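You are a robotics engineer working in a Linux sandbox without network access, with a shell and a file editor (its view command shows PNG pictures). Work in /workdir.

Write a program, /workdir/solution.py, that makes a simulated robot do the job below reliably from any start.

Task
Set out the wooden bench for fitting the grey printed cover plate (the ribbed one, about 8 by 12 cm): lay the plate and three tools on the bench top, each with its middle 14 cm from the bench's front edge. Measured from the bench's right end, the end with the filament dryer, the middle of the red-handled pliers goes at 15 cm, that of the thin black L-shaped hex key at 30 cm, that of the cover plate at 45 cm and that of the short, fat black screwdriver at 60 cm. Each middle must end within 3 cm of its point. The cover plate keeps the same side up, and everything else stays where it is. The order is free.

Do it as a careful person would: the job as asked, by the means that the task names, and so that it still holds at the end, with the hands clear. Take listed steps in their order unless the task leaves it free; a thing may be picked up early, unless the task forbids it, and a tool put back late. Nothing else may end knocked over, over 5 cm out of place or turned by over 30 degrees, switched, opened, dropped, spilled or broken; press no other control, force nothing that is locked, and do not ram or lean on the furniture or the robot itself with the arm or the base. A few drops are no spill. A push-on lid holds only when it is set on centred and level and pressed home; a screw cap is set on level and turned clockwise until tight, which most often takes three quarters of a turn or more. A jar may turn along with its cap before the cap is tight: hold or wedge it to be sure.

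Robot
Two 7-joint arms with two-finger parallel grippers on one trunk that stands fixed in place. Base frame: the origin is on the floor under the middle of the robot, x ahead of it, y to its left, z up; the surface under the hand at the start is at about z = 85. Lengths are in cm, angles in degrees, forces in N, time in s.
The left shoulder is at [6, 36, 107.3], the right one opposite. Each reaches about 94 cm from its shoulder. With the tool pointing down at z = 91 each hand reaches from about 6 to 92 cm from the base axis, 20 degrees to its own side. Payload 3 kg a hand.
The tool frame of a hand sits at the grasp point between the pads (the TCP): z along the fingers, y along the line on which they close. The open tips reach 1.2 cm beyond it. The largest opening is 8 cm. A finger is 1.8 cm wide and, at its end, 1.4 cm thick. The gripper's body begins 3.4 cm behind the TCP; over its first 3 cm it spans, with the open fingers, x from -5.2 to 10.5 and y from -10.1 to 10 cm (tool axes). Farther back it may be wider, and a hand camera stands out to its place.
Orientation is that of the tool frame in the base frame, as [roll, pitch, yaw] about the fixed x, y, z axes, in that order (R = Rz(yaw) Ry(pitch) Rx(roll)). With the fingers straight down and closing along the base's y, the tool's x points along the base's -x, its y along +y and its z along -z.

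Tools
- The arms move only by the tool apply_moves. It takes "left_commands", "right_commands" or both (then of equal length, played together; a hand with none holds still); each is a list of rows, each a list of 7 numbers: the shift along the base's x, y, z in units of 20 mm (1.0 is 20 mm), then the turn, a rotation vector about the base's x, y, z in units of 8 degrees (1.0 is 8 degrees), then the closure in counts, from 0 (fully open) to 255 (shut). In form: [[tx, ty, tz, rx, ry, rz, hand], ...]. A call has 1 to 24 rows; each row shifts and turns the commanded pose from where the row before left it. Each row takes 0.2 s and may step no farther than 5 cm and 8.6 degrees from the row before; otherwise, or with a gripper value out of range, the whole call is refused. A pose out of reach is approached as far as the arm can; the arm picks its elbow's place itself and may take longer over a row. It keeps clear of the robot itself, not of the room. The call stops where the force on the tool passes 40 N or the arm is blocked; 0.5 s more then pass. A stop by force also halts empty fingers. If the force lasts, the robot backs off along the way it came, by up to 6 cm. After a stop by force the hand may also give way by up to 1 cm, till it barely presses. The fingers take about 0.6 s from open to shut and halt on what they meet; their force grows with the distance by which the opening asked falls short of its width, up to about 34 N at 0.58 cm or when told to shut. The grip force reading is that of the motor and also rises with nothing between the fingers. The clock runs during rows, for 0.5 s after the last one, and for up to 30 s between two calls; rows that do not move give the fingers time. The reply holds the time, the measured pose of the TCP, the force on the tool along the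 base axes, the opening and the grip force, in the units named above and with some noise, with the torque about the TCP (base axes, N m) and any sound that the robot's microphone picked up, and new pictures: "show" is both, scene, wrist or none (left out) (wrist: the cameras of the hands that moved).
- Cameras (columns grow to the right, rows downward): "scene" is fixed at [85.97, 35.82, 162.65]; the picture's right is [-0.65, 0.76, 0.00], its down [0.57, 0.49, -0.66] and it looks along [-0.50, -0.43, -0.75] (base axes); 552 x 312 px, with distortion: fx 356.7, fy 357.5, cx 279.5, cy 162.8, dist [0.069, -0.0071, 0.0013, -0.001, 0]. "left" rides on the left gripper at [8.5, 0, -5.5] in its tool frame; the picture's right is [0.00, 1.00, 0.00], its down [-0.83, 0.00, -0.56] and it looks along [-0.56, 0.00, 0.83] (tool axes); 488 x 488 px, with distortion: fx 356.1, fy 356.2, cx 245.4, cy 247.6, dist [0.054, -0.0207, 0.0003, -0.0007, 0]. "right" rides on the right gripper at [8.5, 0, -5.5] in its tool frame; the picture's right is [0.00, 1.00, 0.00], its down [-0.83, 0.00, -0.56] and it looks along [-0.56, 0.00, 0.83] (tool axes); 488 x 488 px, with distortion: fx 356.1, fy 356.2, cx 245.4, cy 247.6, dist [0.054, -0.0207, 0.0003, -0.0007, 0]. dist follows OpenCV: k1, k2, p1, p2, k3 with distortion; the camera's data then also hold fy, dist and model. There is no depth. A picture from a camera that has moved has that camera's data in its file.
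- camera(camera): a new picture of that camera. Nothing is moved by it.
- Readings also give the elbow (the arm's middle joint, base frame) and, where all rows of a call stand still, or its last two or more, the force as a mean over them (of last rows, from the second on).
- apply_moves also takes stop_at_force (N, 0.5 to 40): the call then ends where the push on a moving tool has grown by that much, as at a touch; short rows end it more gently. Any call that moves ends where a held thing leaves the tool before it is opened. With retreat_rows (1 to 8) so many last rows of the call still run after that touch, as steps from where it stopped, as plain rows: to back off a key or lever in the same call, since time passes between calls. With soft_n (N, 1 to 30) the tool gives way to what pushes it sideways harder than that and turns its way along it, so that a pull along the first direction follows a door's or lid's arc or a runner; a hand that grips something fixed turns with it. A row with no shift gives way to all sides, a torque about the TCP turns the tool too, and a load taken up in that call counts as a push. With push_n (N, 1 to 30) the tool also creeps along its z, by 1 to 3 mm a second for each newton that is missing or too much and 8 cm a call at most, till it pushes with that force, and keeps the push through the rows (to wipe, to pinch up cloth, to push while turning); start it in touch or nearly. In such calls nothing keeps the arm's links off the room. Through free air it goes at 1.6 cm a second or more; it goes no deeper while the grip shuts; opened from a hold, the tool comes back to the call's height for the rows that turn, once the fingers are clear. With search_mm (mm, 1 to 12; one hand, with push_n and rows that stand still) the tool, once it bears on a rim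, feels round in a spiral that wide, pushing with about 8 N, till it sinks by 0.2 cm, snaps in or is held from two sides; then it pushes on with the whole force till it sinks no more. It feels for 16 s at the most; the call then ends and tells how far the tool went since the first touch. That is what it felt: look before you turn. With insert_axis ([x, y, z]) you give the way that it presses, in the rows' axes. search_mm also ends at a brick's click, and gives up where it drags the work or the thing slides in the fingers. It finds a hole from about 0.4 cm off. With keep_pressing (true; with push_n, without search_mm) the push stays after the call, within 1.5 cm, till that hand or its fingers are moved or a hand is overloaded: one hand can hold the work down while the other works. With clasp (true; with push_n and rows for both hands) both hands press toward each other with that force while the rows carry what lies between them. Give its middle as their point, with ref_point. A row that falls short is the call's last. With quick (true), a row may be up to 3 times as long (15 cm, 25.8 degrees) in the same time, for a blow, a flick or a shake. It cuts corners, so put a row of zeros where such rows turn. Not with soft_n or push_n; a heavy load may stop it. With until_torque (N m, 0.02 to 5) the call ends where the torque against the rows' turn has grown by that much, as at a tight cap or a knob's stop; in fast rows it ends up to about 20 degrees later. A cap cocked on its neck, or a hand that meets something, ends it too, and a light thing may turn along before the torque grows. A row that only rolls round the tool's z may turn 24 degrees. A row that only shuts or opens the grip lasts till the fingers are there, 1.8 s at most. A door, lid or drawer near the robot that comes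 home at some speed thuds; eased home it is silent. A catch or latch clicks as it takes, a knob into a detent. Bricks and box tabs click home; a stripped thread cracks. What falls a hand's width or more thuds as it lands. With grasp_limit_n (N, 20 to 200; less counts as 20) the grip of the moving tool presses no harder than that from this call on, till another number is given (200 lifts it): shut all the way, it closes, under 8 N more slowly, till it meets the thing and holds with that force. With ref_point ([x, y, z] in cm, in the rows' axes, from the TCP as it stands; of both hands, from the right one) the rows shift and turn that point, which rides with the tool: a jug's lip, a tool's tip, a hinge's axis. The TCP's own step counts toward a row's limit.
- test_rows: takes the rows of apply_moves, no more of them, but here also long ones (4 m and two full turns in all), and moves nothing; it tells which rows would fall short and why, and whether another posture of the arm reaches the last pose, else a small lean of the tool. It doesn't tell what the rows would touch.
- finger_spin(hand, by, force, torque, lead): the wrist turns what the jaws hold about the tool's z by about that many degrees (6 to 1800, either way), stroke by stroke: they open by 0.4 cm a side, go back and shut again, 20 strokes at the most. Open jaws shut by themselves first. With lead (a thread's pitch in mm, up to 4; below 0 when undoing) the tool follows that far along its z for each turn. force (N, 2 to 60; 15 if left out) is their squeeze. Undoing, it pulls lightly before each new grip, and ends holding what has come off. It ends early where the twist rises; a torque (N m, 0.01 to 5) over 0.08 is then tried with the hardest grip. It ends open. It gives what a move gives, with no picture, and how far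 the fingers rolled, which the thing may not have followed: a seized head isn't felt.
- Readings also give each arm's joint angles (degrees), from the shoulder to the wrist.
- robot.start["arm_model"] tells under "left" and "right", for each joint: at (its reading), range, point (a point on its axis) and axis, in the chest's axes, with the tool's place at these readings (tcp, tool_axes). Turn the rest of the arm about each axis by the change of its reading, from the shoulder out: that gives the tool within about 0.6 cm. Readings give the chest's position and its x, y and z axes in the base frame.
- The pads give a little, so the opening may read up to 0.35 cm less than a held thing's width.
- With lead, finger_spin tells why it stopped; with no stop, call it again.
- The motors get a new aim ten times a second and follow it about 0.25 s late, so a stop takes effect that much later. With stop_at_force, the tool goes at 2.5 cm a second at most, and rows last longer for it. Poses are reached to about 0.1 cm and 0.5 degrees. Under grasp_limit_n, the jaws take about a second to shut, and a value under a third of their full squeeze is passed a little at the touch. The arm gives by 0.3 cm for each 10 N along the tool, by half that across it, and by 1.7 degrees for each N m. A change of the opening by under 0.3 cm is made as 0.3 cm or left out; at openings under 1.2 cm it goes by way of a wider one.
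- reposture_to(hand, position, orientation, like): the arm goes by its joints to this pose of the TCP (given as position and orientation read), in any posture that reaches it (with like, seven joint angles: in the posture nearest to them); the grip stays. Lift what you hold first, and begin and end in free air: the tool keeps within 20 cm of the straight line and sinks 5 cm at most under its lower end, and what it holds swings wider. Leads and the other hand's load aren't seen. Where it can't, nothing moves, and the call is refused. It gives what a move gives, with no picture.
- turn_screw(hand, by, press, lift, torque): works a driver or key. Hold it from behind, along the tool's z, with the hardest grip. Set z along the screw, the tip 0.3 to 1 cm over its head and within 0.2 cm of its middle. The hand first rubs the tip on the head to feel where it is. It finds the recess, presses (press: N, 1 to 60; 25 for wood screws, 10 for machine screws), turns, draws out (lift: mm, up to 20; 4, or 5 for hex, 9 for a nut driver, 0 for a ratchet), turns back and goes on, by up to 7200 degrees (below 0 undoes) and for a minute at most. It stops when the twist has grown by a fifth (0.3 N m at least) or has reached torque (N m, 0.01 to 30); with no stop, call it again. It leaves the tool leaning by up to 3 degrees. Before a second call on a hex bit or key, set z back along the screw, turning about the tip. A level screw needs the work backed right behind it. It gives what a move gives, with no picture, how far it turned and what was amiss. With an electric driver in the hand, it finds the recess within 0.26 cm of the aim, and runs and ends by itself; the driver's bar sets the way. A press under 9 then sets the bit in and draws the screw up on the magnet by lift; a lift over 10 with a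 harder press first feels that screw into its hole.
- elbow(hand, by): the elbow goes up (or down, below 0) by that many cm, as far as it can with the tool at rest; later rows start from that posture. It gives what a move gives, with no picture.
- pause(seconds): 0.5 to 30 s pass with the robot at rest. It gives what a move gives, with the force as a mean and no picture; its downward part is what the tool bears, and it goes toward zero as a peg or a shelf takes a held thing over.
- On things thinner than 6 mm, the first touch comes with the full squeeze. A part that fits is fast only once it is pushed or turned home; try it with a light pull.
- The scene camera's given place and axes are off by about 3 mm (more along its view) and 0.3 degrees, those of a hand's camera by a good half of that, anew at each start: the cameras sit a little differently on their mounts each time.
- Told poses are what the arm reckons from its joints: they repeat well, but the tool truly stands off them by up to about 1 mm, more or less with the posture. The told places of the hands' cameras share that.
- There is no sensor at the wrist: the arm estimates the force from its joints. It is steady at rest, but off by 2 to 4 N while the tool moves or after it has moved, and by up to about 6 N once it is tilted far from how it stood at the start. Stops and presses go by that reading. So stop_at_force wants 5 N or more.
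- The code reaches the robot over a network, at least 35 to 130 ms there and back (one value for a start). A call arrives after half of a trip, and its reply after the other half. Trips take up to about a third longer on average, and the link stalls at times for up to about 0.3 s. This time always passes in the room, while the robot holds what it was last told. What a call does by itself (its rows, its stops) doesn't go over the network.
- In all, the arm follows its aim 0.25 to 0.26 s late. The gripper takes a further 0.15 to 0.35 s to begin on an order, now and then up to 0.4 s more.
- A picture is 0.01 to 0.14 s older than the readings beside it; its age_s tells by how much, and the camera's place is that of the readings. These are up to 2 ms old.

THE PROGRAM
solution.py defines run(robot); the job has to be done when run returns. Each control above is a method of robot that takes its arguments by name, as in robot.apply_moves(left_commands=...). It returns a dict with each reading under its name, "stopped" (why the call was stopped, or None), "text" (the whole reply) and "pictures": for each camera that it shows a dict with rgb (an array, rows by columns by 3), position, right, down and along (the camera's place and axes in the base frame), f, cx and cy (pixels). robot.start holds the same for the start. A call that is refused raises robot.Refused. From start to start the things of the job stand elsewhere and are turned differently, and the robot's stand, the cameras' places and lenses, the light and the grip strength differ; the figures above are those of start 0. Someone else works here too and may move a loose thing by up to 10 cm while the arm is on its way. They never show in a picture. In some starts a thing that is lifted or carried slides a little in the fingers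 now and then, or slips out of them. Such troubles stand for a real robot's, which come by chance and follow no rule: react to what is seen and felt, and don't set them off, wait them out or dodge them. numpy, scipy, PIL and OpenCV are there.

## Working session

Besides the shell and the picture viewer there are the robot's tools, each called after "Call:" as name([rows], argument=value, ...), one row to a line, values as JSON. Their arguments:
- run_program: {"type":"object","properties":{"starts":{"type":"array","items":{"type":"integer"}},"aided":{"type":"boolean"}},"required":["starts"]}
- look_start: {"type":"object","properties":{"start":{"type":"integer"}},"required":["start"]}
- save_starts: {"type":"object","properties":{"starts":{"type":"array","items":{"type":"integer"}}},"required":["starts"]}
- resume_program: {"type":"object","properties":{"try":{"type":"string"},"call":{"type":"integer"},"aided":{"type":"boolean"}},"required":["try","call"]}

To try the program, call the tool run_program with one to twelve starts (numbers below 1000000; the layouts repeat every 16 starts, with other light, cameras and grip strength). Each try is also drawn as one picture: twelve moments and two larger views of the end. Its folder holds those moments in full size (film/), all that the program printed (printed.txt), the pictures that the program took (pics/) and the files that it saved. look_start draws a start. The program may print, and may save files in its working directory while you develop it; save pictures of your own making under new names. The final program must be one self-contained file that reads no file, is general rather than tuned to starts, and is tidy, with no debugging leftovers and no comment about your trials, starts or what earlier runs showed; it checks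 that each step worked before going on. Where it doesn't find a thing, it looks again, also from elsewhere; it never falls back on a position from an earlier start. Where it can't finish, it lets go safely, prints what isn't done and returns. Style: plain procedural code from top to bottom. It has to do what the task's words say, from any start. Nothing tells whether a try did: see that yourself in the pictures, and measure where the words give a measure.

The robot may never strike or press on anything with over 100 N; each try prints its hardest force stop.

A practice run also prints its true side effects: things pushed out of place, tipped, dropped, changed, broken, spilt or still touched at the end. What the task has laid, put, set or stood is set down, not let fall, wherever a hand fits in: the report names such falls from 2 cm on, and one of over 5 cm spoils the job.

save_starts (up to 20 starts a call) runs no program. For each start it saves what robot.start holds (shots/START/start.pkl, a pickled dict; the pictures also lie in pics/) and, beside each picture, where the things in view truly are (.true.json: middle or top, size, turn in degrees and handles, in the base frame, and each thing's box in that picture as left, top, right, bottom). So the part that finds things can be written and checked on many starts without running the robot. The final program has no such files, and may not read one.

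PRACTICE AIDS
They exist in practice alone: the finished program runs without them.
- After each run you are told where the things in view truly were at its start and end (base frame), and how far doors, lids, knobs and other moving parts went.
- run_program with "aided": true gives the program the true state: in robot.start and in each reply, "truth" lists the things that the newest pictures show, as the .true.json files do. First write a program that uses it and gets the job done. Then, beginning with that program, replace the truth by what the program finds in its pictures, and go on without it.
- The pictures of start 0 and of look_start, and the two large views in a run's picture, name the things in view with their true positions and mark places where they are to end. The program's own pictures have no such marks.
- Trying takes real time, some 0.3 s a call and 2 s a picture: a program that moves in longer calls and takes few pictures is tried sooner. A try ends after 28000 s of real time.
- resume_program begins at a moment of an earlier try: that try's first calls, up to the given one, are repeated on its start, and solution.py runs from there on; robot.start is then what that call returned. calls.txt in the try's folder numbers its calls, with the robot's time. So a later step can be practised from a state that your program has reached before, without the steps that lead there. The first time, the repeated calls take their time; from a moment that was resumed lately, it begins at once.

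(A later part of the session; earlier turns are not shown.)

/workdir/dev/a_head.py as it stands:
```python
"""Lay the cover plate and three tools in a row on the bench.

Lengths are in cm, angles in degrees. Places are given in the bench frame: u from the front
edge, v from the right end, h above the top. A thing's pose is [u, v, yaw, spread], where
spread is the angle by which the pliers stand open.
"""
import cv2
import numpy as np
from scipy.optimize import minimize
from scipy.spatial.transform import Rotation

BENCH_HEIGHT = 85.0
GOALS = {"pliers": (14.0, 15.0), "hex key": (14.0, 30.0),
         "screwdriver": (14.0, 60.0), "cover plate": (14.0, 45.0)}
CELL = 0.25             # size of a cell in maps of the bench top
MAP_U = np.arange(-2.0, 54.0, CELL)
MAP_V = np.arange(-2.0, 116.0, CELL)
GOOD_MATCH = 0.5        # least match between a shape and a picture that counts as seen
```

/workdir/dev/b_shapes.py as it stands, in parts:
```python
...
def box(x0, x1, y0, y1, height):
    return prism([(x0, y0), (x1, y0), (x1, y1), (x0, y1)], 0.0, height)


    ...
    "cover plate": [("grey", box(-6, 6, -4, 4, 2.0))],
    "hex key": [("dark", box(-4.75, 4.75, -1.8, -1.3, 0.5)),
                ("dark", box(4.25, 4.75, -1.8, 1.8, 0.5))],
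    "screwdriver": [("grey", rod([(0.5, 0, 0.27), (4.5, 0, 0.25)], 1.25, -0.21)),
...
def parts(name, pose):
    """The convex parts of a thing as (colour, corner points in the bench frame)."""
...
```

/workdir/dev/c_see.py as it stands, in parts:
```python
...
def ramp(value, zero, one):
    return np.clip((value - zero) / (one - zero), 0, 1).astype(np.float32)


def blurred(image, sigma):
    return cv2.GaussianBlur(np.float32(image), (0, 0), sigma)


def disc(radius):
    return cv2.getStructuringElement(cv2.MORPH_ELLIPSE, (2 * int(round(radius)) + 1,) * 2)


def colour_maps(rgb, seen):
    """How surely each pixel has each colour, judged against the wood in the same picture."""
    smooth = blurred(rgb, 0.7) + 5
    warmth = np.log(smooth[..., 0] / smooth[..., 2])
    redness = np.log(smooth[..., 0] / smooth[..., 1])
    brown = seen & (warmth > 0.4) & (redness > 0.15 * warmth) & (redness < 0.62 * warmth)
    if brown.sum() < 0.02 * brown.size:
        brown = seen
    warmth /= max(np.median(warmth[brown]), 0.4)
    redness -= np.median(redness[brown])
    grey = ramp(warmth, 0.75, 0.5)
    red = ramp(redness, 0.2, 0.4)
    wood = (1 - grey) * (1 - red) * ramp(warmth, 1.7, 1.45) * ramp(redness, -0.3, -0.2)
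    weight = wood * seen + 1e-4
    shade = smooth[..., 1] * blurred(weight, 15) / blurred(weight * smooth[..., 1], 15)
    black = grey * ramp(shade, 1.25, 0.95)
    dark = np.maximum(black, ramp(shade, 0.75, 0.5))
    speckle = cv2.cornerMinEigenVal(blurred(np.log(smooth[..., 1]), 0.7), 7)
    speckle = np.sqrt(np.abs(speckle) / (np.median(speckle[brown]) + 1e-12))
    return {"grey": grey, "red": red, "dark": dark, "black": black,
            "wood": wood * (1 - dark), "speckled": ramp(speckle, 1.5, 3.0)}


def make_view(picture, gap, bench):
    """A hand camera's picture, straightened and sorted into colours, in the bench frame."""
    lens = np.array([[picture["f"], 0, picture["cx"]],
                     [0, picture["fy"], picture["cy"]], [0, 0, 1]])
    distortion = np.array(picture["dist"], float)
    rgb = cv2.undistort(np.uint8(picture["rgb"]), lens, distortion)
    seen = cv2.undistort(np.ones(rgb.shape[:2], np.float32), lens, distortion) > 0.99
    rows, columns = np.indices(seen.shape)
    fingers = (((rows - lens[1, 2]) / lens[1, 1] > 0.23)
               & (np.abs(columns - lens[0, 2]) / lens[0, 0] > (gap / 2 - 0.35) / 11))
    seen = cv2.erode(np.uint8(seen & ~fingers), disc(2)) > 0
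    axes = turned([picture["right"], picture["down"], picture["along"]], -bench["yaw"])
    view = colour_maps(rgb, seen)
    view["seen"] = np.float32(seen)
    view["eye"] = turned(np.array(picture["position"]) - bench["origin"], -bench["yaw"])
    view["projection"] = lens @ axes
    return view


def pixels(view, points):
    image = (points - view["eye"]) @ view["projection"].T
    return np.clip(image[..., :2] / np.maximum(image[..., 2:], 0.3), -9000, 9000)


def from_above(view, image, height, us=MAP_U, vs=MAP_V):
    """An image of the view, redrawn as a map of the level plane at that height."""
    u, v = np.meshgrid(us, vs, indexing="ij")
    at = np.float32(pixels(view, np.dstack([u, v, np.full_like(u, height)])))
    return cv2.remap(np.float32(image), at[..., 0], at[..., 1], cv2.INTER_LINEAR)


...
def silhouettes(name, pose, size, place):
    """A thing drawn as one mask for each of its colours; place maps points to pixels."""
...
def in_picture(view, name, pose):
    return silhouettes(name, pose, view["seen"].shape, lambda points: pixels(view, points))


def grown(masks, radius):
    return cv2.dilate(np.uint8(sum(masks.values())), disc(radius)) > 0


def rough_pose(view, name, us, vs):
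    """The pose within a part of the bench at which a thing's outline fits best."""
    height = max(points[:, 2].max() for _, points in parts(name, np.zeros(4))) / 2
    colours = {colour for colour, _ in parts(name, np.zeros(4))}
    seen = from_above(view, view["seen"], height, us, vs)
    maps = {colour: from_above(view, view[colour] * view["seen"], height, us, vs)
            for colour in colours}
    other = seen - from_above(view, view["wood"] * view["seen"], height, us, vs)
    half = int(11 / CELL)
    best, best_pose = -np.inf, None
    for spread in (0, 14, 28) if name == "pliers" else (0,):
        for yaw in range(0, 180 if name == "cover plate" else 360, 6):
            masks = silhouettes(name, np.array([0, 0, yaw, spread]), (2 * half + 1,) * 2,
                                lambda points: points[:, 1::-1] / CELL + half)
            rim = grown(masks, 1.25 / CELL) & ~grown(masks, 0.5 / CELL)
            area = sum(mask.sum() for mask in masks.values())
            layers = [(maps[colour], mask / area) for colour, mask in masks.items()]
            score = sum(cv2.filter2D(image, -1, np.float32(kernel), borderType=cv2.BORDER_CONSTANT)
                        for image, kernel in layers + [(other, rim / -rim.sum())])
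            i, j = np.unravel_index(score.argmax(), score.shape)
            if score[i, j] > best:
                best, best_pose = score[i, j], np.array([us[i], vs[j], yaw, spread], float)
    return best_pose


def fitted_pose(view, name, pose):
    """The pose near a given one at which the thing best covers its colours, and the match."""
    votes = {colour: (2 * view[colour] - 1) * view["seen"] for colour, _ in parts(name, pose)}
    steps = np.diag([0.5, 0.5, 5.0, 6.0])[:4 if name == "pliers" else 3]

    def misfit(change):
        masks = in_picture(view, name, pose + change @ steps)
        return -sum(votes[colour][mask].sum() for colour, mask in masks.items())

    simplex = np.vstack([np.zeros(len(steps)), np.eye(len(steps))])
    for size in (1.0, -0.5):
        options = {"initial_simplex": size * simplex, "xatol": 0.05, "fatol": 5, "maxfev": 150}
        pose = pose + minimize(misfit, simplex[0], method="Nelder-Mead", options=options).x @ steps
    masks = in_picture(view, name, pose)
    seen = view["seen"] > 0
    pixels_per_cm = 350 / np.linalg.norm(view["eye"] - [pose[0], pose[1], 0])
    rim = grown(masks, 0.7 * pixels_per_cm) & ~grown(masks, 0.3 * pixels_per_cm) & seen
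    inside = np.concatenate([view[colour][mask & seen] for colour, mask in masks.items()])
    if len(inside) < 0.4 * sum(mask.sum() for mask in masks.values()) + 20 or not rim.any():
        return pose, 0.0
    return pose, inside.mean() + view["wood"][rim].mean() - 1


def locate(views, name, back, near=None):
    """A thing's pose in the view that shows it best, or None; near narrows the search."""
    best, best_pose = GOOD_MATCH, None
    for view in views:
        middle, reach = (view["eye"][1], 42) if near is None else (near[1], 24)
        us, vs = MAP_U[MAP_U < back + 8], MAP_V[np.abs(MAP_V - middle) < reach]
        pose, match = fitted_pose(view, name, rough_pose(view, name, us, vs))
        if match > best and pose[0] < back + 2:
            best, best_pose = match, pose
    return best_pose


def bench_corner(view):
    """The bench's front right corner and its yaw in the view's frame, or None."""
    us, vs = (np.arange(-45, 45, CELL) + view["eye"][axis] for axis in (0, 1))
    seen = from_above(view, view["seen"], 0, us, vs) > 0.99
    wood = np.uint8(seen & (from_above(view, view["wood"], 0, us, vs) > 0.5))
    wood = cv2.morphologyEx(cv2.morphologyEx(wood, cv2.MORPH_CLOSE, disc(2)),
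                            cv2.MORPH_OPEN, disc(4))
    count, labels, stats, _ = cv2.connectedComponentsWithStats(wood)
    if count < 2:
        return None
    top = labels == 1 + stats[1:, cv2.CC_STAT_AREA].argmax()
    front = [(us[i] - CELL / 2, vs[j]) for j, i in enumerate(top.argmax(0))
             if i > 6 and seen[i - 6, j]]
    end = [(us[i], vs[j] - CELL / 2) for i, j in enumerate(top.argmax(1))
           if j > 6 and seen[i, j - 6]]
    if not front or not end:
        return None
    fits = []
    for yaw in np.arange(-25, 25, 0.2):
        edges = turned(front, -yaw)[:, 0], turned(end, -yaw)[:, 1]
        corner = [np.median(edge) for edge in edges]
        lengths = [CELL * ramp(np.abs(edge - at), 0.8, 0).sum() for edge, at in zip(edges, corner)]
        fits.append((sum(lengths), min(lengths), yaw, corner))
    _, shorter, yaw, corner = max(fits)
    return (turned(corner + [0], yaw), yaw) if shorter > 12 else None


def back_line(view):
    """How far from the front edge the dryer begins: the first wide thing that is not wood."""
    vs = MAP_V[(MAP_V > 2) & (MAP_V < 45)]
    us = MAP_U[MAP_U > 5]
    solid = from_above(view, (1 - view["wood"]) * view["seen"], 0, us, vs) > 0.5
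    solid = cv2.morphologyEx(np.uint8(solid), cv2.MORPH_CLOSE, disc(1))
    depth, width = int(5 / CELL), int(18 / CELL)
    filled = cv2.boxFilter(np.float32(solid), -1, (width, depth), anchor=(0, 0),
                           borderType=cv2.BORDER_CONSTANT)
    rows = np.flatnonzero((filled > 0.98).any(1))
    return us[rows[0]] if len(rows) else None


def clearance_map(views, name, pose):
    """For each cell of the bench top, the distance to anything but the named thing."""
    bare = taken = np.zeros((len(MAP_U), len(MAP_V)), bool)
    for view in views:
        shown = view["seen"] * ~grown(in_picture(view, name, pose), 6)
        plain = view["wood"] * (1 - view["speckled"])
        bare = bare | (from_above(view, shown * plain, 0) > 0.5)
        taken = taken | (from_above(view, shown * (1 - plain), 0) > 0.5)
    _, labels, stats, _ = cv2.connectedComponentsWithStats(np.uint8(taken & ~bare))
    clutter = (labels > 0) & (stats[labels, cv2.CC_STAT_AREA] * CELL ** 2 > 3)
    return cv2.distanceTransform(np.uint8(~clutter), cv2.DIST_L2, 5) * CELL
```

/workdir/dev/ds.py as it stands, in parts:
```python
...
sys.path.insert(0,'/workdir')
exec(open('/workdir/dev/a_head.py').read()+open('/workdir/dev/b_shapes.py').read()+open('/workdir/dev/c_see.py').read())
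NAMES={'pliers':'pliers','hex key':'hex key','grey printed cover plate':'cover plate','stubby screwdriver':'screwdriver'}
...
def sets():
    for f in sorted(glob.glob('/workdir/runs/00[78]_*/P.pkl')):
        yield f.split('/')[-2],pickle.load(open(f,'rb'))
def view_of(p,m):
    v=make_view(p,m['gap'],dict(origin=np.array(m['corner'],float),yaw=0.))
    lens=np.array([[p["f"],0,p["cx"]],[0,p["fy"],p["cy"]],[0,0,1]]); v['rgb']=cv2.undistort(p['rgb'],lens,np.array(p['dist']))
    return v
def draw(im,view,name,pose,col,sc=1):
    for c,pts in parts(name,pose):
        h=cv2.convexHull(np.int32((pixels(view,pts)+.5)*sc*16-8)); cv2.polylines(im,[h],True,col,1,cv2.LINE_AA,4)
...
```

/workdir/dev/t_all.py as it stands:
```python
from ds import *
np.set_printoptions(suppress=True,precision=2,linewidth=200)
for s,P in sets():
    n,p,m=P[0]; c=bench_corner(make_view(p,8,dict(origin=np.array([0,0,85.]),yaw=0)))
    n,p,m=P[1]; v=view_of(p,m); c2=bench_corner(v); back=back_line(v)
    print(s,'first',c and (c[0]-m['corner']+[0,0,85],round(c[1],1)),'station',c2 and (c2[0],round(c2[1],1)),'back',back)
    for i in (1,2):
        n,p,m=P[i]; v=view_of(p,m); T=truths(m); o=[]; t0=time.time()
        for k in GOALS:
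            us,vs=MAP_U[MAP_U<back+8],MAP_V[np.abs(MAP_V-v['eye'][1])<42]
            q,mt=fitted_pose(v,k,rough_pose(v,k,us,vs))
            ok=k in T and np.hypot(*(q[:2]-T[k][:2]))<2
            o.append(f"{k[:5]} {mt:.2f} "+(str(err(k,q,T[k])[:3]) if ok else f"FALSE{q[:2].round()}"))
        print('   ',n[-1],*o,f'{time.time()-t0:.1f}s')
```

```bash
cd /workdir/dev; cat > t_maps.py <<'EOF'
from ds import *
rows=[]
S=dict(sets())
for a in sys.argv[1:]:
    s,i=a.split(':'); n,p,m=S[s][int(i)]; v=view_of(p,m); im=np.uint8(np.clip(v['rgb']*1.4,0,255))
    for k in GOALS:
        us,vs=MAP_U[MAP_U<50],MAP_V[np.abs(MAP_V-v['eye'][1])<42]
        r=rough_pose(v,k,us,vs); q,mt=fitted_pose(v,k,r)
        if mt>.45: draw(im,v,k,r,(255,0,255)); draw(im,v,k,q,(0,255,0))
    c=lambda *a: np.uint8(np.dstack(a)*255)
    rows.append(np.hstack([im,c(v['red'],v['dark'],v['grey']),c(v['speckled'],v['wood']*.6,1-v['seen'])]))
cv2.imwrite('/workdir/viz/o.png',np.vstack(rows)[...,::-1])
EOF
python t_maps.py 008_start22:0 008_start22:1 008_start22:2
```

```text
(no output)
```

View /workdir/viz/o.png

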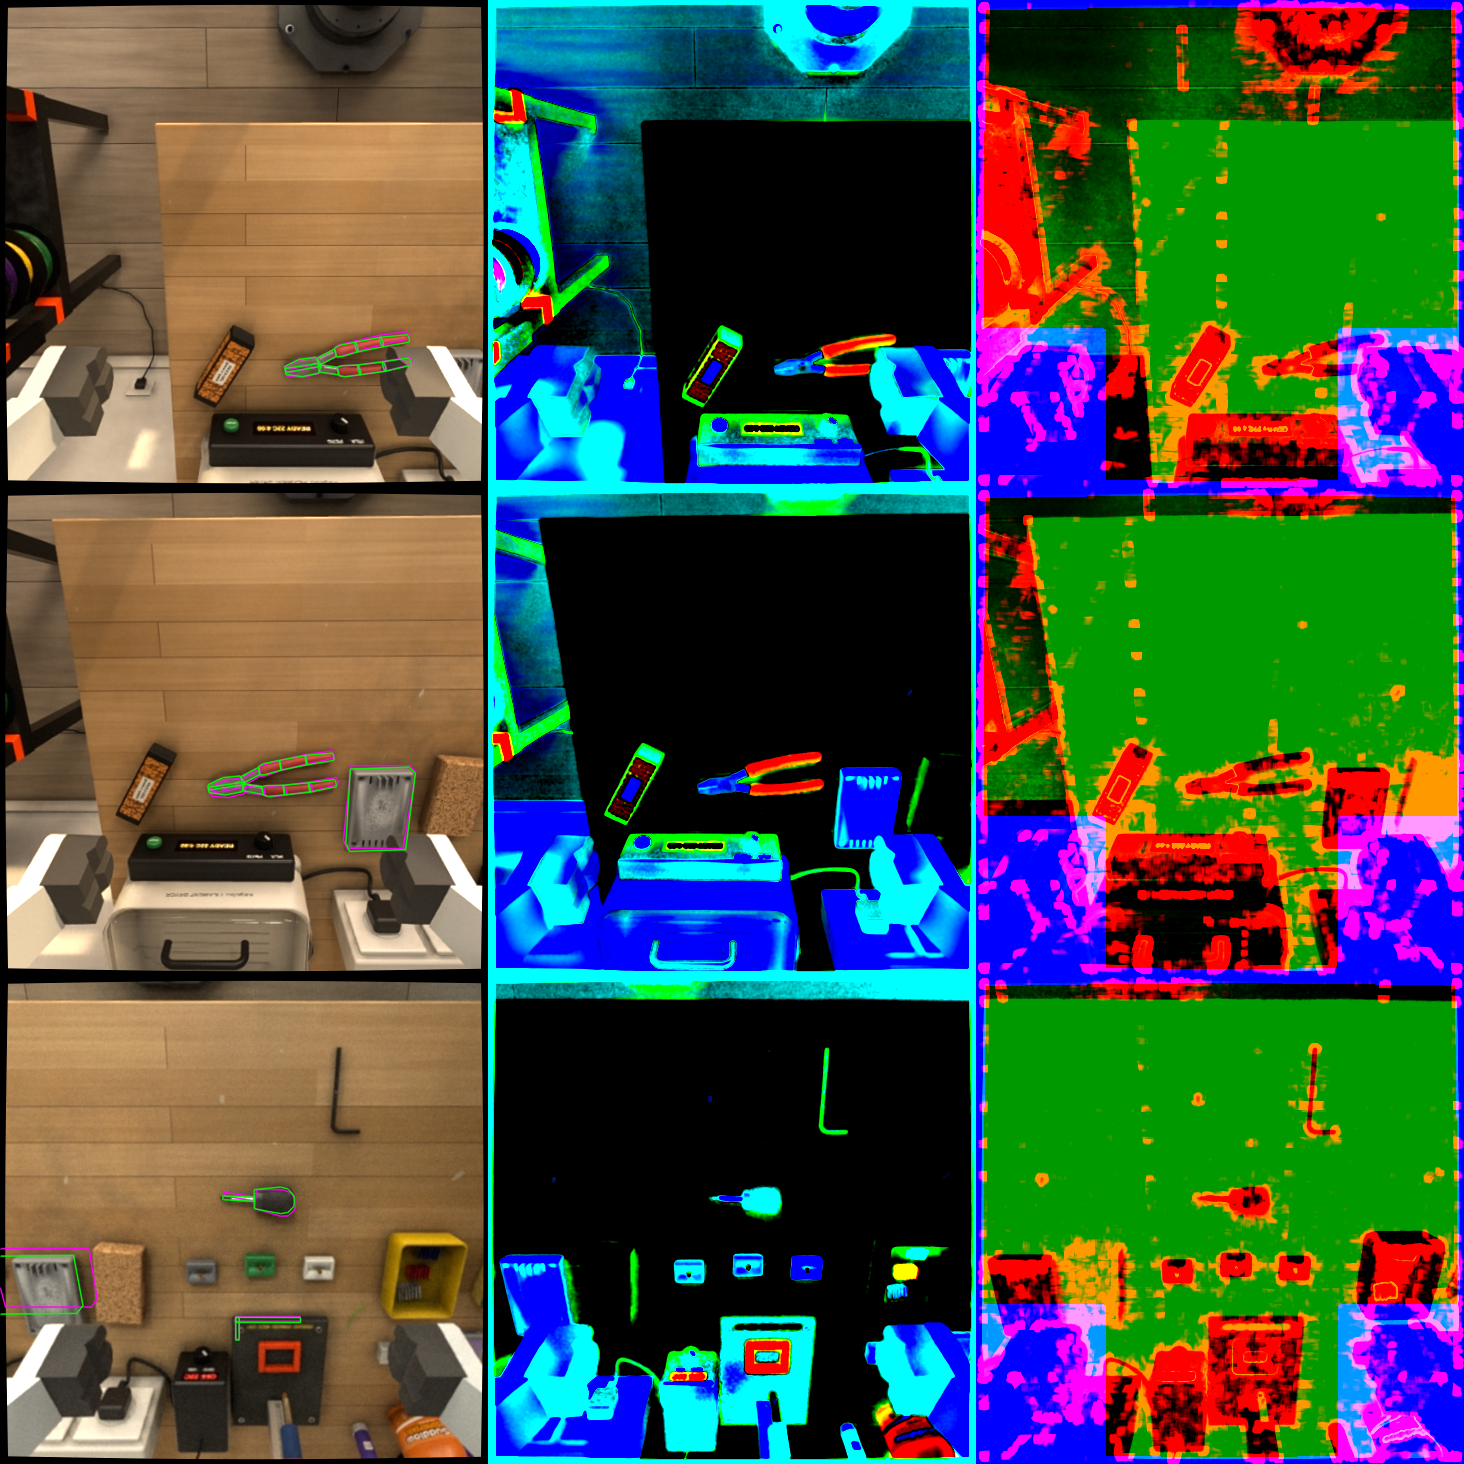

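```bash
cd /workdir/dev; python - <<'EOF'
s=open('c_see.py').read()
a=s.index('def colour_maps'); b=s.index('def make_view')
s=s[:a]+'''def colour_maps(rgb, seen, fingers):
    """How surely each pixel has each colour, judged against the wood and the grey fingers."""
    smooth = blurred(rgb, 0.7) + 5
    warmth = np.log(smooth[..., 0] / smooth[..., 2])
    redness = np.log(smooth[..., 0] / smooth[..., 1])
    neutral = np.percentile(warmth[fingers & (smooth.max(2) < 245)], 25)
    brown = seen & (warmth > neutral + 0.35) & (np.abs(redness / 0.4 - warmth) < 0.55 * warmth)
    if brown.mean() < 0.02:
        brown = seen
    warmth = (warmth - neutral) / max(np.median(warmth[brown]) - neutral, 0.35)
    redness -= np.median(redness[brown])
    grey = ramp(warmth, 0.75, 0.5)
    red = ramp(redness, 0.2, 0.4)
    wood = (1 - grey) * (1 - red) * ramp(warmth, 1.8, 1.5) * ramp(redness, -0.3, -0.2) * seen
    weight = wood + 1e-4
    shade = smooth[..., 1] * blurred(weight, 15) / blurred(weight * smooth[..., 1], 15)
    black = grey * ramp(shade, 1.25, 0.95)
    dark = np.maximum(black, ramp(shade, 0.75, 0.5))
    wood *= 1 - dark
    return {"grey": grey, "red": red, "black": black, "dark": dark,
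            "wood": wood * ~speckled(smooth[..., 1], wood)}


def speckled(brightness, wood):
    """Where something has the colour of the wood but not its streaky grain, as cork does."""
    inner = cv2.erode(np.uint8(wood > 0.5), disc(5)) > 0
    if not inner.any():
        return inner
    speckle = cv2.cornerMinEigenVal(blurred(np.sqrt(brightness), 0.9), 5)
    rough = inner & (speckle > 4 * np.median(speckle[inner]))
    share = blurred(rough, 4) / (blurred(inner, 4) + 0.05)
    patches = cv2.morphologyEx(np.uint8(share > 0.55), cv2.MORPH_OPEN, disc(9))
    return cv2.dilate(patches, disc(2)) > 0


'''+s[b:]
s=s.replace('''    seen = cv2.undistort(np.ones(rgb.shape[:2], np.float32), lens, distortion) > 0.99
    rows, columns = np.indices(seen.shape)
''','''    inside = cv2.undistort(np.ones(rgb.shape[:2], np.float32), lens, distortion) > 0.99
    rows, columns = np.indices(inside.shape)
''').replace('np.uint8(seen & ~fingers)','np.uint8(inside & ~fingers)').replace('colour_maps(rgb, seen)','colour_maps(rgb, seen, inside & fingers)')
s=s.replace('''        plain = view["wood"] * (1 - view["speckled"])
        bare = bare | (from_above(view, shown * plain, 0) > 0.5)
        taken = taken | (from_above(view, shown * (1 - plain), 0) > 0.5)''','''        bare = bare | (from_above(view, shown * view["wood"], 0) > 0.5)
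        taken = taken | (from_above(view, shown * (1 - view["wood"]), 0) > 0.5)''')
a=s.index('    masks = in_picture(view, name, pose)\n    seen = view["seen"] > 0'); b=s.index('def bench_corner')
s=s[:a]+'''    return pose


def match(view, name, pose):
    """From 0 to 1: how well a thing has its colours and wood around it; how much of it shows."""
    masks = in_picture(view, name, pose)
    seen = view["seen"] > 0
    pixels_per_cm = 350 / np.linalg.norm(view["eye"] - [pose[0], pose[1], 0])
    rim = grown(masks, 1.1 * pixels_per_cm) & ~grown(masks, 0.35 * pixels_per_cm) & seen
    inside = np.concatenate([cv2.dilate(view[colour], disc(1))[mask & seen]
                             for colour, mask in masks.items()])
    if len(inside) < 50 or not rim.any():
        return 0.0, 0.0
    at = np.float32(pixels(view, np.vstack([points for _, points in parts(name, pose)])))
    shown = cv2.remap(view["seen"], at[:, :1], at[:, 1:], cv2.INTER_NEAREST).mean()
    return inside.mean() + view["wood"][rim].mean() - 1, shown


def locate(views, name, back, near=None):
    """A thing's pose in the view that shows it best, or None; near narrows the search."""
    best, best_pose = GOOD_MATCH, None
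    for view in views:
        middle, reach = (view["eye"][1], 42) if near is None else (near[1], 24)
        us, vs = MAP_U[MAP_U < back + 8], MAP_V[np.abs(MAP_V - middle) < reach]
        pose = fitted_pose(view, name, rough_pose(view, name, us, vs, back))
        fit, shown = match(view, name, pose)
        if fit - 0.4 * (1 - shown) > best:
            best, best_pose = fit - 0.4 * (1 - shown), pose
    return best_pose


'''+s[b:]
s=s.replace('''covers its colours, and the match."""''','''covers its colours."""''')
s=s.replace('def rough_pose(view, name, us, vs):','def rough_pose(view, name, us, vs, back):')
s=s.replace('''            i, j = np.unravel_index(score.argmax(), score.shape)''','''            score = score[us < back]
            i, j = np.unravel_index(score.argmax(), score.shape)''')
s=s.replace('''    other = seen - from_above(view, view["wood"] * view["seen"], height, us, vs)''','''    other = seen - from_above(view, view["wood"], height, us, vs)''')
s=s.replace('''    return us[rows[0]] if len(rows) else None''','''    return us[rows[0]] - DRYER_OVERHANG if len(rows) else None''')
open('c_see.py','w').write(s)
s=open('a_head.py').read()
s=s.replace('GOOD_MATCH = 0.5 ','GOOD_MATCH = 0.6 ').rstrip()+"\nDRYER_OVERHANG = 3.0    # the dryer's console juts out this far beyond where the wood ends\n\n"
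open('a_head.py','w').write(s)
s=open('b_shapes.py').read()
s=s.replace('box(-4.75, 4.75, -1.8, -1.3, 0.5)','box(-4.75, 4.7, -1.8, -1.35, 0.35)').replace('box(4.25, 4.75, -1.8, 1.8, 0.5)','box(4.25, 4.7, -1.8, 1.8, 0.35)')
open('b_shapes.py','w').write(s)
s=open('t_all.py').read()
s=s.replace("q,mt=fitted_pose(v,k,rough_pose(v,k,us,vs))","q=fitted_pose(v,k,rough_pose(v,k,us,vs,back)); mt,sh=match(v,k,q); mt-=.4*(1-sh)").replace("c and (c[0]-m['corner']+[0,0,85],round(c[1],1))","c and ((c[0]-m['corner']+[0,0,85])[:2],float(round(c[1],1)))").replace("(c2[0],round(c2[1],1))","(c2[0][:2],float(round(c2[1],1)))")
open('t_all.py','w').write(s)
s=open('t_maps.py').read()
s=s.replace("r=rough_pose(v,k,us,vs); q,mt=fitted_pose(v,k,r)","r=rough_pose(v,k,us,vs,40.2); q=fitted_pose(v,k,r); mt=match(v,k,q)[0]").replace("c(v['speckled'],v['wood']*.6,1-v['seen'])","v['rgb']//2+c(1-v['wood'],v['wood']*0,1-v['seen'])//2")
open('t_maps.py','w').write(s)
EOF
python t_all.py
cat > t_wood.py <<'EOF'
from ds import *
ims=[]
for s,P in sets():
    for n,p,m in P:
        if any(a in n for a in sys.argv[1:]):
            v=view_of(p,m); im=np.uint8(np.clip(v['rgb']*(110/np.median(v['rgb'][...,1])),0,255)); w=v['wood'][...,None]
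            im=np.uint8(im*(.6+.4*w)+(1-w)*[0,0,100]); ims.append(cv2.resize(im[100:400],None,fx=.65,fy=.65,interpolation=cv2.INTER_AREA))
while len(ims)%5: ims.append(ims[0]*0)
cv2.imwrite('/workdir/viz/o.png',np.vstack([np.hstack(ims[i:i+5]) for i in range(0,len(ims),5)])[...,::-1])
EOF
python t_wood.py stationL 'close stubby' 'close grey'
```

```text
007_start3 first (array([-0.58, -0.1 ]), -0.0) station (array([-0.07,  0.1 ]), -0.4) back 40.5
    R plier 0.96 [0.11 0.1  1.36] hex k 0.06 FALSE[26. -3.] screw 0.20 FALSE[29. -1.] cover 0.89 [ 0.09 -0.02  1.1 ] 2.0s
    L plier 0.24 FALSE[23. 63.] hex k 0.18 FALSE[-1. 47.] screw 0.88 [ 0.28 -0.58  0.83] cover 0.24 FALSE[33. 37.] 2.3s
007_start5 first (array([-0.41, -0.09]), -0.0) station (array([ 0.06, -0.04]), -0.0) back 40.25
    R plier 0.92 [ 0.2  -0.03  1.13] hex k 0.05 FALSE[29. -2.] screw 0.23 FALSE[29. -1.] cover 0.97 [-0.07 -0.31 -0.1 ] 2.0s
    L plier 0.05 FALSE[-2. 94.] hex k 0.97 [-0.2  -0.09  0.01] screw 0.88 [ 0.11 -0.32  1.41] cover 0.75 [-0.46 -0.28 -0.06] 2.2s
007_start7 first (array([-0.47, -0.06]), -0.0) station (array([-0.18, -0.16]), -0.0) back 40.25
    R plier 0.95 [-0.04  0.09  0.96] hex k 0.02 FALSE[-0. 41.] screw 0.22 FALSE[-2. 41.] cover 0.99 [-0.09  0.21  0.17] 2.0s
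    L plier 0.11 FALSE[-2. 94.] hex k 0.97 [ 0.1  -0.14  0.05] screw 0.94 [0.17 0.05 1.03] cover 0.82 [ 0.03 -0.74 -0.13] 2.2s
008_start1 first (array([-0.24,  0.14]), -0.0) station (array([-0.17,  0.21]), -0.0) back 39.75
    R plier 0.94 [ 0.18 -0.29  0.69] hex k 0.15 FALSE[ 0. 43.] screw 0.28 FALSE[30. -1.] cover 0.89 [-0.19 -0.21  0.28] 1.9s
    L plier 0.26 FALSE[23. 64.] hex k 0.97 [-0.08 -0.16  0.06] screw 0.93 [ 0.05 -0.17  0.84] cover 0.24 FALSE[34. 37.] 2.2s
008_start10 first (array([-0.19, -0.01]), -0.0) station (array([-0.26,  0.2 ]), -0.0) back 40.5
    R plier 0.96 [-0.13  0.2   0.85] hex k 0.24 FALSE[ 1. 42.] screw 0.26 FALSE[32. -1.] cover 0.90 [0.14 0.3  0.29] 2.0s
    L plier 0.26 FALSE[22. 60.] hex k 0.97 [ 0.17 -0.16 -0.29] screw 0.98 [0.02 0.06 1.62] cover 0.69 FALSE[35. 36.] 2.3s
008_start11 first (array([-0.76, -0.03]), 0.4) station (array([-0.41,  0.25]), -0.4) back 39.75
    R plier 0.96 [ 0.   -0.25  1.28] hex k 0.19 FALSE[ 0. 42.] screw 0.14 FALSE[32. -1.] cover 0.92 [-0.38 -0.04  0.87] 1.9s
    L plier 0.16 FALSE[26. 63.] hex k 0.20 FALSE[ 0. 46.] screw 0.98 [-0.03 -0.43  0.72] cover 0.82 [-0.54 -0.25 -0.5 ] 2.2s
008_start2 first (array([-0.23, -0.22]), -0.0) station (array([-0.32, -0.36]), -0.0) back 40.0
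    R plier 0.96 [ 0.25 -0.02  1.04] hex k 0.21 FALSE[ 0. 42.] screw 0.23 FALSE[31. -1.] cover 0.97 [-0.19 -0.15 -0.21] 1.9s
    L plier 0.25 FALSE[24. 61.] hex k 0.97 [0.12 0.04 0.22] screw 0.94 [-0.01  0.01  1.51] cover 0.83 [ 0.04 -0.28 -0.57] 2.1s
008_start20 first (array([-0.08,  0.02]), -0.2) station (array([-0.36, -0.03]), -0.4) back 40.5
    R plier 0.94 [0.11 0.16 0.88] hex k 0.11 FALSE[ 0. 41.] screw 0.27 FALSE[31. -1.] cover 0.90 [ 0.16  0.21 -0.05] 1.9s
    L plier 0.27 FALSE[23. 61.] hex k 0.26 FALSE[ 0. 87.] screw 0.98 [-0.26 -0.14  1.6 ] cover 0.78 [-0.08 -0.27 -0.44] 2.2s
008_start22 first (array([-0.37,  0.26]), -0.0) station (array([-0.26,  0.32]), -0.4) back 40.0
    R plier 0.95 [ 0.02 -0.15  1.06] hex k 0.17 FALSE[ 0. 42.] screw 0.31 FALSE[32. -1.] cover 0.89 [-0.16  0.12  0.77] 1.9s
    L plier 0.27 FALSE[24. 65.] hex k 0.20 FALSE[ 1. 88.] screw 0.94 [-0.08 -0.23  0.58] cover 0.33 FALSE[34. 37.] 2.1s
008_start29 first (array([-0.79, -0.41]), -0.0) station (array([-0.24, -0.16]), -0.0) back 38.0
    R plier 0.95 [ 0.23 -0.12  1.11] hex k 0.12 FALSE[0. 4.] screw 0.19 FALSE[ 3. -2.] cover 1.00 [-0.17 -0.13 -0.32] 1.9s
    L plier 0.25 FALSE[23. 61.] hex k 0.31 FALSE[ 0. 47.] screw 0.96 [ 0.23 -0.18  0.67] cover 0.82 [-0.2  -0.74 -0.52] 2.1s
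008_start8 first (array([-0.34,  0.27]), -0.0) station (array([-0.08,  0.36]), -0.0) back 40.0
    R plier 0.94 [-0.11 -0.16  0.65] hex k 0.06 FALSE[ 0. 41.] screw 0.24 FALSE[31. -1.] cover 0.89 [-0.04  0.21  0.77] 1.9s
    L plier -0.12 FALSE[-3. 88.] hex k 0.96 [0.32 0.42 0.47] screw 0.75 [-0.55  0.15  2.18] cover 0.47 [ 0.29  0.46 -0.89] 2.1s
```

View /workdir/viz/o.png

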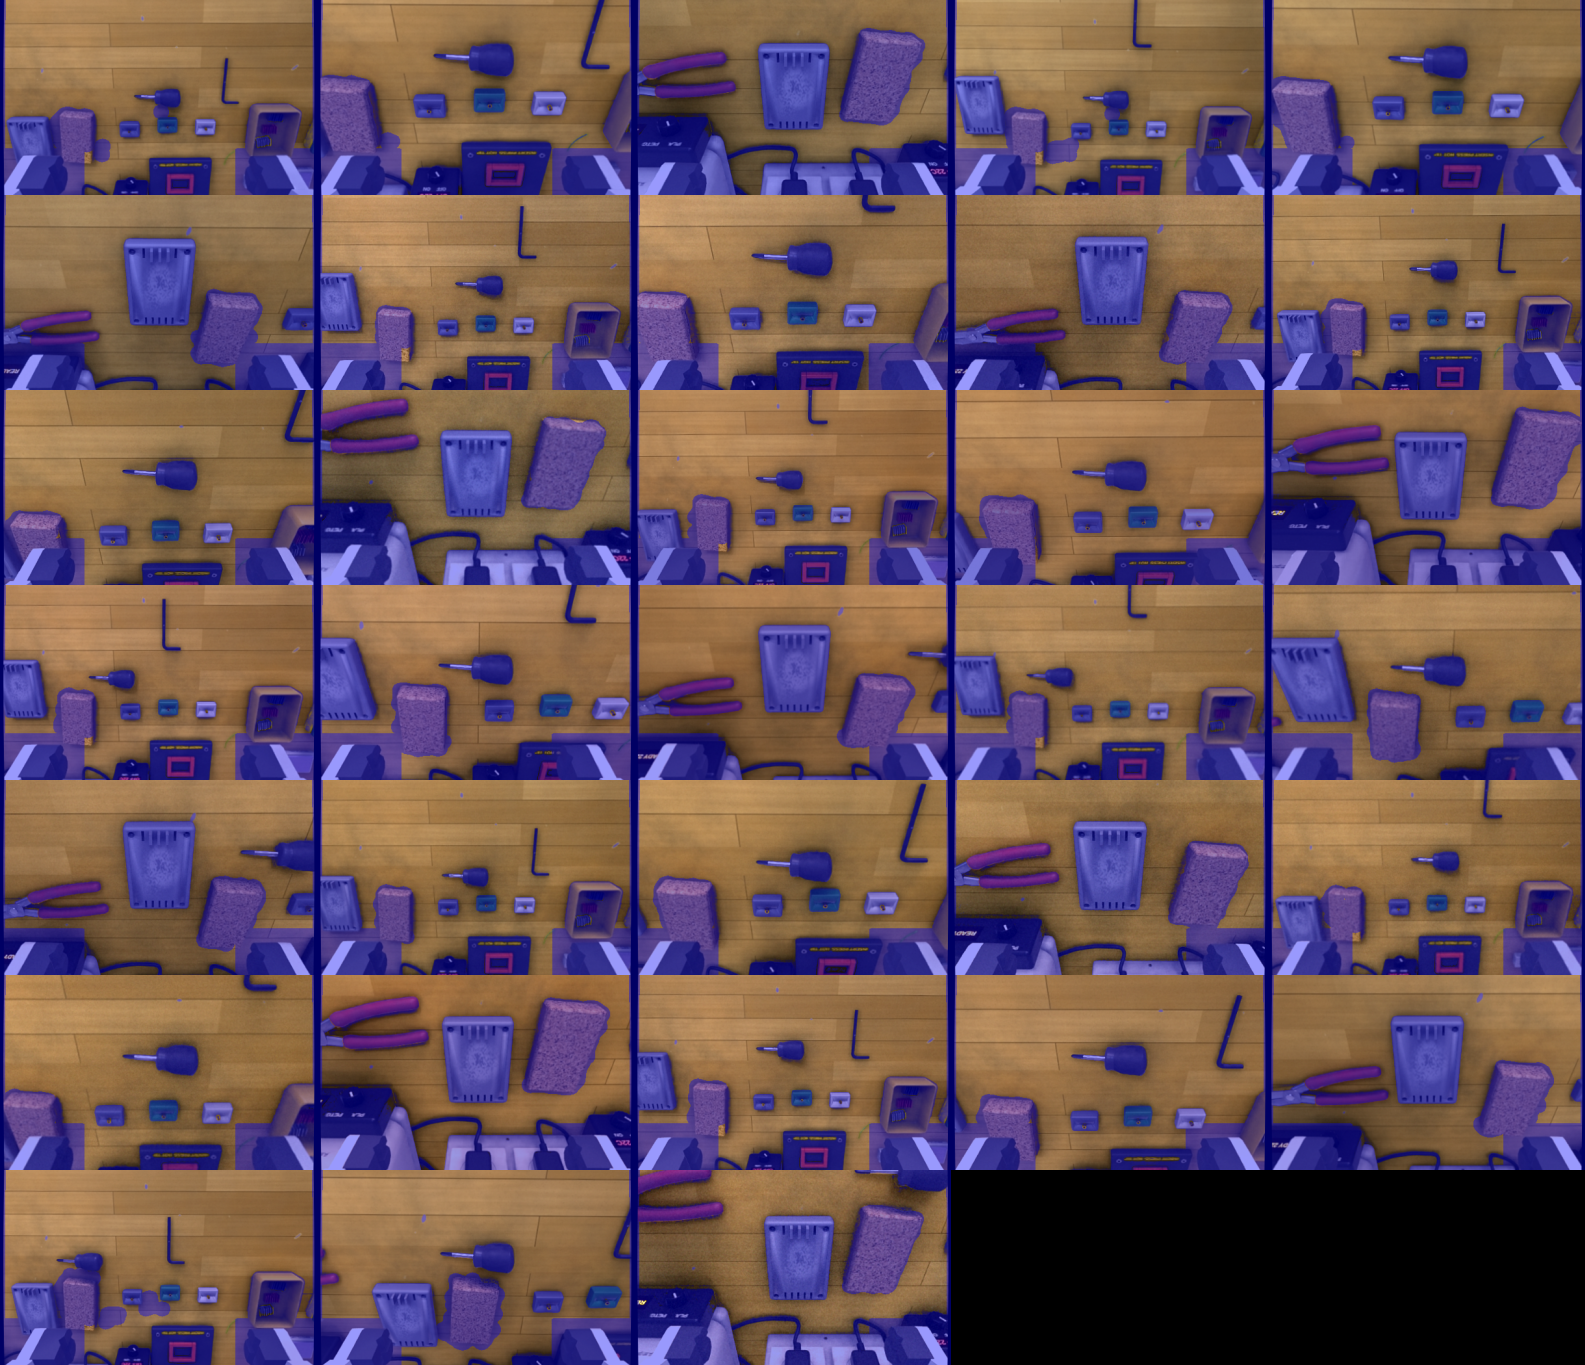

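```bash
cd /workdir/dev; python - <<'EOF'
s=open('c_see.py').read()
a=s.index('def rough_pose'); b=s.index('def fitted_pose')
s=s[:a]+'''def templates(name, yaw, spread):
    """A thing from above, as weights on map cells for each colour and for the rim around it."""
    cells, fine = 2 * int(11 / CELL) + 1, CELL / 3
    masks = silhouettes(name, np.array([0, 0, yaw, spread]), (3 * cells,) * 2,
                        lambda points: points[:, 1::-1] / fine + 3 * cells // 2)
    area = sum(mask.sum() for mask in masks.values()) / 9
    weights = {colour: cv2.resize(np.float32(mask), (cells,) * 2, interpolation=cv2.INTER_AREA)
               for colour, mask in masks.items()}
    body = {colour: weight > 0.4 for colour, weight in weights.items()}
    rim = grown(body, 1.25 / CELL) & ~grown(body, 0.5 / CELL)
    return {"not wood": np.float32(rim / -rim.sum()),
            **{colour: weight / area for colour, weight in weights.items()}}


def rough_pose(view, name, vs, back):
    """The pose on a stretch of the bench at which a thing's outline fits best."""
    us = MAP_U[MAP_U < back + 8]
    shape = parts(name, np.zeros(4))
    height = max(points[:, 2].max() for _, points in shape) / 2
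    images = {colour: cv2.dilate(view[colour], disc(1)) * view["seen"] for colour, _ in shape}
    images["not wood"] = view["seen"] - view["wood"]
    maps = {colour: from_above(view, image, height, us, vs) for colour, image in images.items()}
    possible = np.outer((us > 2) & (us < back), vs > 2)
    best, best_pose = -np.inf, None
    for spread in (0, 14, 28) if name == "pliers" else (0,):
        for yaw in range(0, 180 if name == "cover plate" else 360, 4 if name == "hex key" else 6):
            score = sum(cv2.filter2D(maps[colour], -1, weights, borderType=cv2.BORDER_CONSTANT)
                        for colour, weights in templates(name, yaw, spread).items())
            i, j = np.unravel_index(np.where(possible, score, -1).argmax(), score.shape)
            if score[i, j] > best:
                best, best_pose = score[i, j], np.array([us[i], vs[j], yaw, spread], float)
    return best_pose


'''+s[b:]
s=s.replace('''        us, vs = MAP_U[MAP_U < back + 8], MAP_V[np.abs(MAP_V - middle) < reach]
        pose = fitted_pose(view, name, rough_pose(view, name, us, vs, back))''','''        vs = MAP_V[np.abs(MAP_V - middle) < reach]
        pose = fitted_pose(view, name, rough_pose(view, name, vs, back))''')
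s=s.replace('wood * ~speckled(smooth[..., 1], wood)}','wood * ~speckled(smooth[..., 1], shade, wood)}')
s=s.replace('def speckled(brightness, wood)','def speckled(brightness, shade, wood)')
s=s.replace('''    patches = cv2.morphologyEx(np.uint8(share > 0.55), cv2.MORPH_OPEN, disc(9))
    return cv2.dilate(patches, disc(2)) > 0''','''    patches = np.uint8((share > 0.6) & (blurred(shade, 2) > 0.85))
    return cv2.dilate(cv2.morphologyEx(patches, cv2.MORPH_OPEN, disc(9)), disc(2)) > 0''')
open('c_see.py','w').write(s)
for f in ('t_all.py','t_maps.py'):
    s=open(f).read().replace('rough_pose(v,k,us,vs,','rough_pose(v,k,vs,'); open(f,'w').write(s)
s=open('t_all.py').read().replace("f\"FALSE{q[:2].round()}\")","f\"FALSE{q[:2].round()}\")  if ok or mt>.4 or (k in T and abs(T[k][1]-v['eye'][1])<20) else ''"); open('t_all.py','w').write(s)
EOF
python t_all.py; python t_wood.py stationL 'close stubby' 'close grey'
```

```text
007_start3 first (array([-0.58, -0.1 ]), -0.0) station (array([-0.07,  0.1 ]), -0.4) back 40.5
    R plier 0.96 [0.13 0.09 1.29] hex k 0.60 FALSE[32.  8.]  cover 0.89 [ 0.09 -0.02  1.1 ] 2.3s
    L  hex k 0.94 [-0.53 -0.35 -0.28] screw 0.98 [ 0.28 -0.57  0.71] cover 0.51 FALSE[33. 37.] 2.5s
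007_start5 first (array([-0.41, -0.09]), -0.0) station (array([ 0.06, -0.04]), -0.0) back 40.25
    R plier 0.96 [ 0.2  -0.03  1.13] hex k 0.62 FALSE[32.  8.] screw 0.42 FALSE[42. 23.] cover 0.97 [-0.07 -0.31 -0.1 ] 2.1s
    L  hex k 0.97 [-0.2  -0.09  0.01] screw 0.97 [ 0.11 -0.32  1.41] cover 0.86 [-0.46 -0.28 -0.06] 2.4s
007_start7 first (array([-0.47, -0.06]), -0.0) station (array([-0.18, -0.16]), -0.0) back 40.25
    R plier 0.95 [-0.04  0.09  0.96] hex k 0.57 FALSE[32.  8.]  cover 0.99 [-0.09  0.21  0.17] 2.1s
    L  hex k 0.97 [ 0.1  -0.14  0.05] screw 0.94 [0.17 0.05 1.03] cover 0.82 [ 0.03 -0.74 -0.13] 2.4s
008_start1 first (array([-0.24,  0.14]), -0.0) station (array([-0.17,  0.21]), -0.0) back 39.75
    R plier 0.94 [ 0.18 -0.29  0.69]   cover 0.89 [-0.19 -0.21  0.28] 2.1s
    L  hex k 0.97 [-0.08 -0.16  0.06] screw 0.93 [ 0.05 -0.17  0.84] cover 0.49 FALSE[34. 37.] 2.4s
008_start10 first (array([-0.19, -0.01]), -0.0) station (array([-0.26,  0.2 ]), -0.0) back 40.5
    R plier 0.96 [-0.13  0.2   0.85] hex k 0.58 FALSE[32.  8.] screw 0.44 FALSE[35. 17.] cover 0.90 [0.14 0.3  0.29] 2.2s
    L  hex k 0.97 [ 0.2  -0.15 -0.  ] screw 0.98 [0.02 0.06 1.62] cover 0.69 FALSE[35. 36.] 2.4s
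008_start11 first (array([-0.76, -0.03]), 0.4) station (array([-0.41,  0.25]), -0.4) back 39.75
    R plier 0.95 [-0.01 -0.25  1.45] hex k 0.58 FALSE[32.  8.]  cover 0.99 [-0.44  0.01  0.09] 2.1s
    L  hex k 0.97 [-0.28 -0.09 -0.3 ] screw 0.98 [-0.03 -0.43  0.72] cover 0.82 [-0.51 -0.27 -0.4 ] 2.3s
008_start2 first (array([-0.23, -0.22]), -0.0) station (array([-0.32, -0.36]), -0.0) back 40.0
    R plier 0.96 [ 0.24 -0.01  1.13] hex k 0.60 FALSE[32.  8.] screw 0.40 FALSE[33. 16.] cover 0.97 [-0.19 -0.15 -0.21] 2.1s
    L  hex k 0.97 [0.12 0.04 0.22] screw 0.94 [-0.01  0.01  1.51] cover 0.85 [ 0.05 -0.26  0.33] 2.3s
008_start20 first (array([-0.08,  0.02]), -0.2) station (array([-0.36, -0.03]), -0.4) back 40.5
    R plier 0.94 [0.11 0.13 0.88] hex k 0.59 FALSE[32.  8.]  cover 0.90 [ 0.16  0.21 -0.05] 2.1s
    L  hex k 0.95 [-0.08  0.28 -0.11] screw 0.98 [-0.25 -0.14  1.49] cover 0.78 [-0.04 -0.28 -0.5 ] 2.4s
008_start22 first (array([-0.37,  0.26]), -0.0) station (array([-0.26,  0.32]), -0.4) back 40.0
    R plier 0.95 [ 0.02 -0.16  1.14] hex k 0.60 FALSE[31.  8.]  cover 0.89 [-0.16  0.07  0.84] 2.1s
    L  hex k 0.96 [-0.06  0.14 -0.11] screw 0.94 [-0.08 -0.23  0.58] cover 0.47 FALSE[34. 37.] 2.4s
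008_start29 first (array([-0.79, -0.41]), -0.0) station (array([-0.24, -0.16]), -0.0) back 38.0
    R plier 0.95 [ 0.23 -0.12  1.11] hex k 0.53 FALSE[32.  8.]  cover 1.00 [-0.17 -0.13 -0.32] 2.1s
    L  hex k 0.97 [-0.1  -0.11  0.16] screw 0.96 [ 0.23 -0.18  0.67] cover 0.82 [-0.21 -0.72 -0.48] 2.4s
008_start8 first (array([-0.34,  0.27]), -0.0) station (array([-0.08,  0.36]), -0.0) back 40.0
    R plier 0.94 [-0.12 -0.14  0.78] hex k 0.57 FALSE[32.  8.]  cover 0.89 [-0.04  0.21  0.77] 2.1s
    L  hex k 0.96 [0.32 0.42 0.47] screw 0.92 [-0.59  0.15  2.32] cover 0.44 FALSE[34. 38.] 2.4s
```

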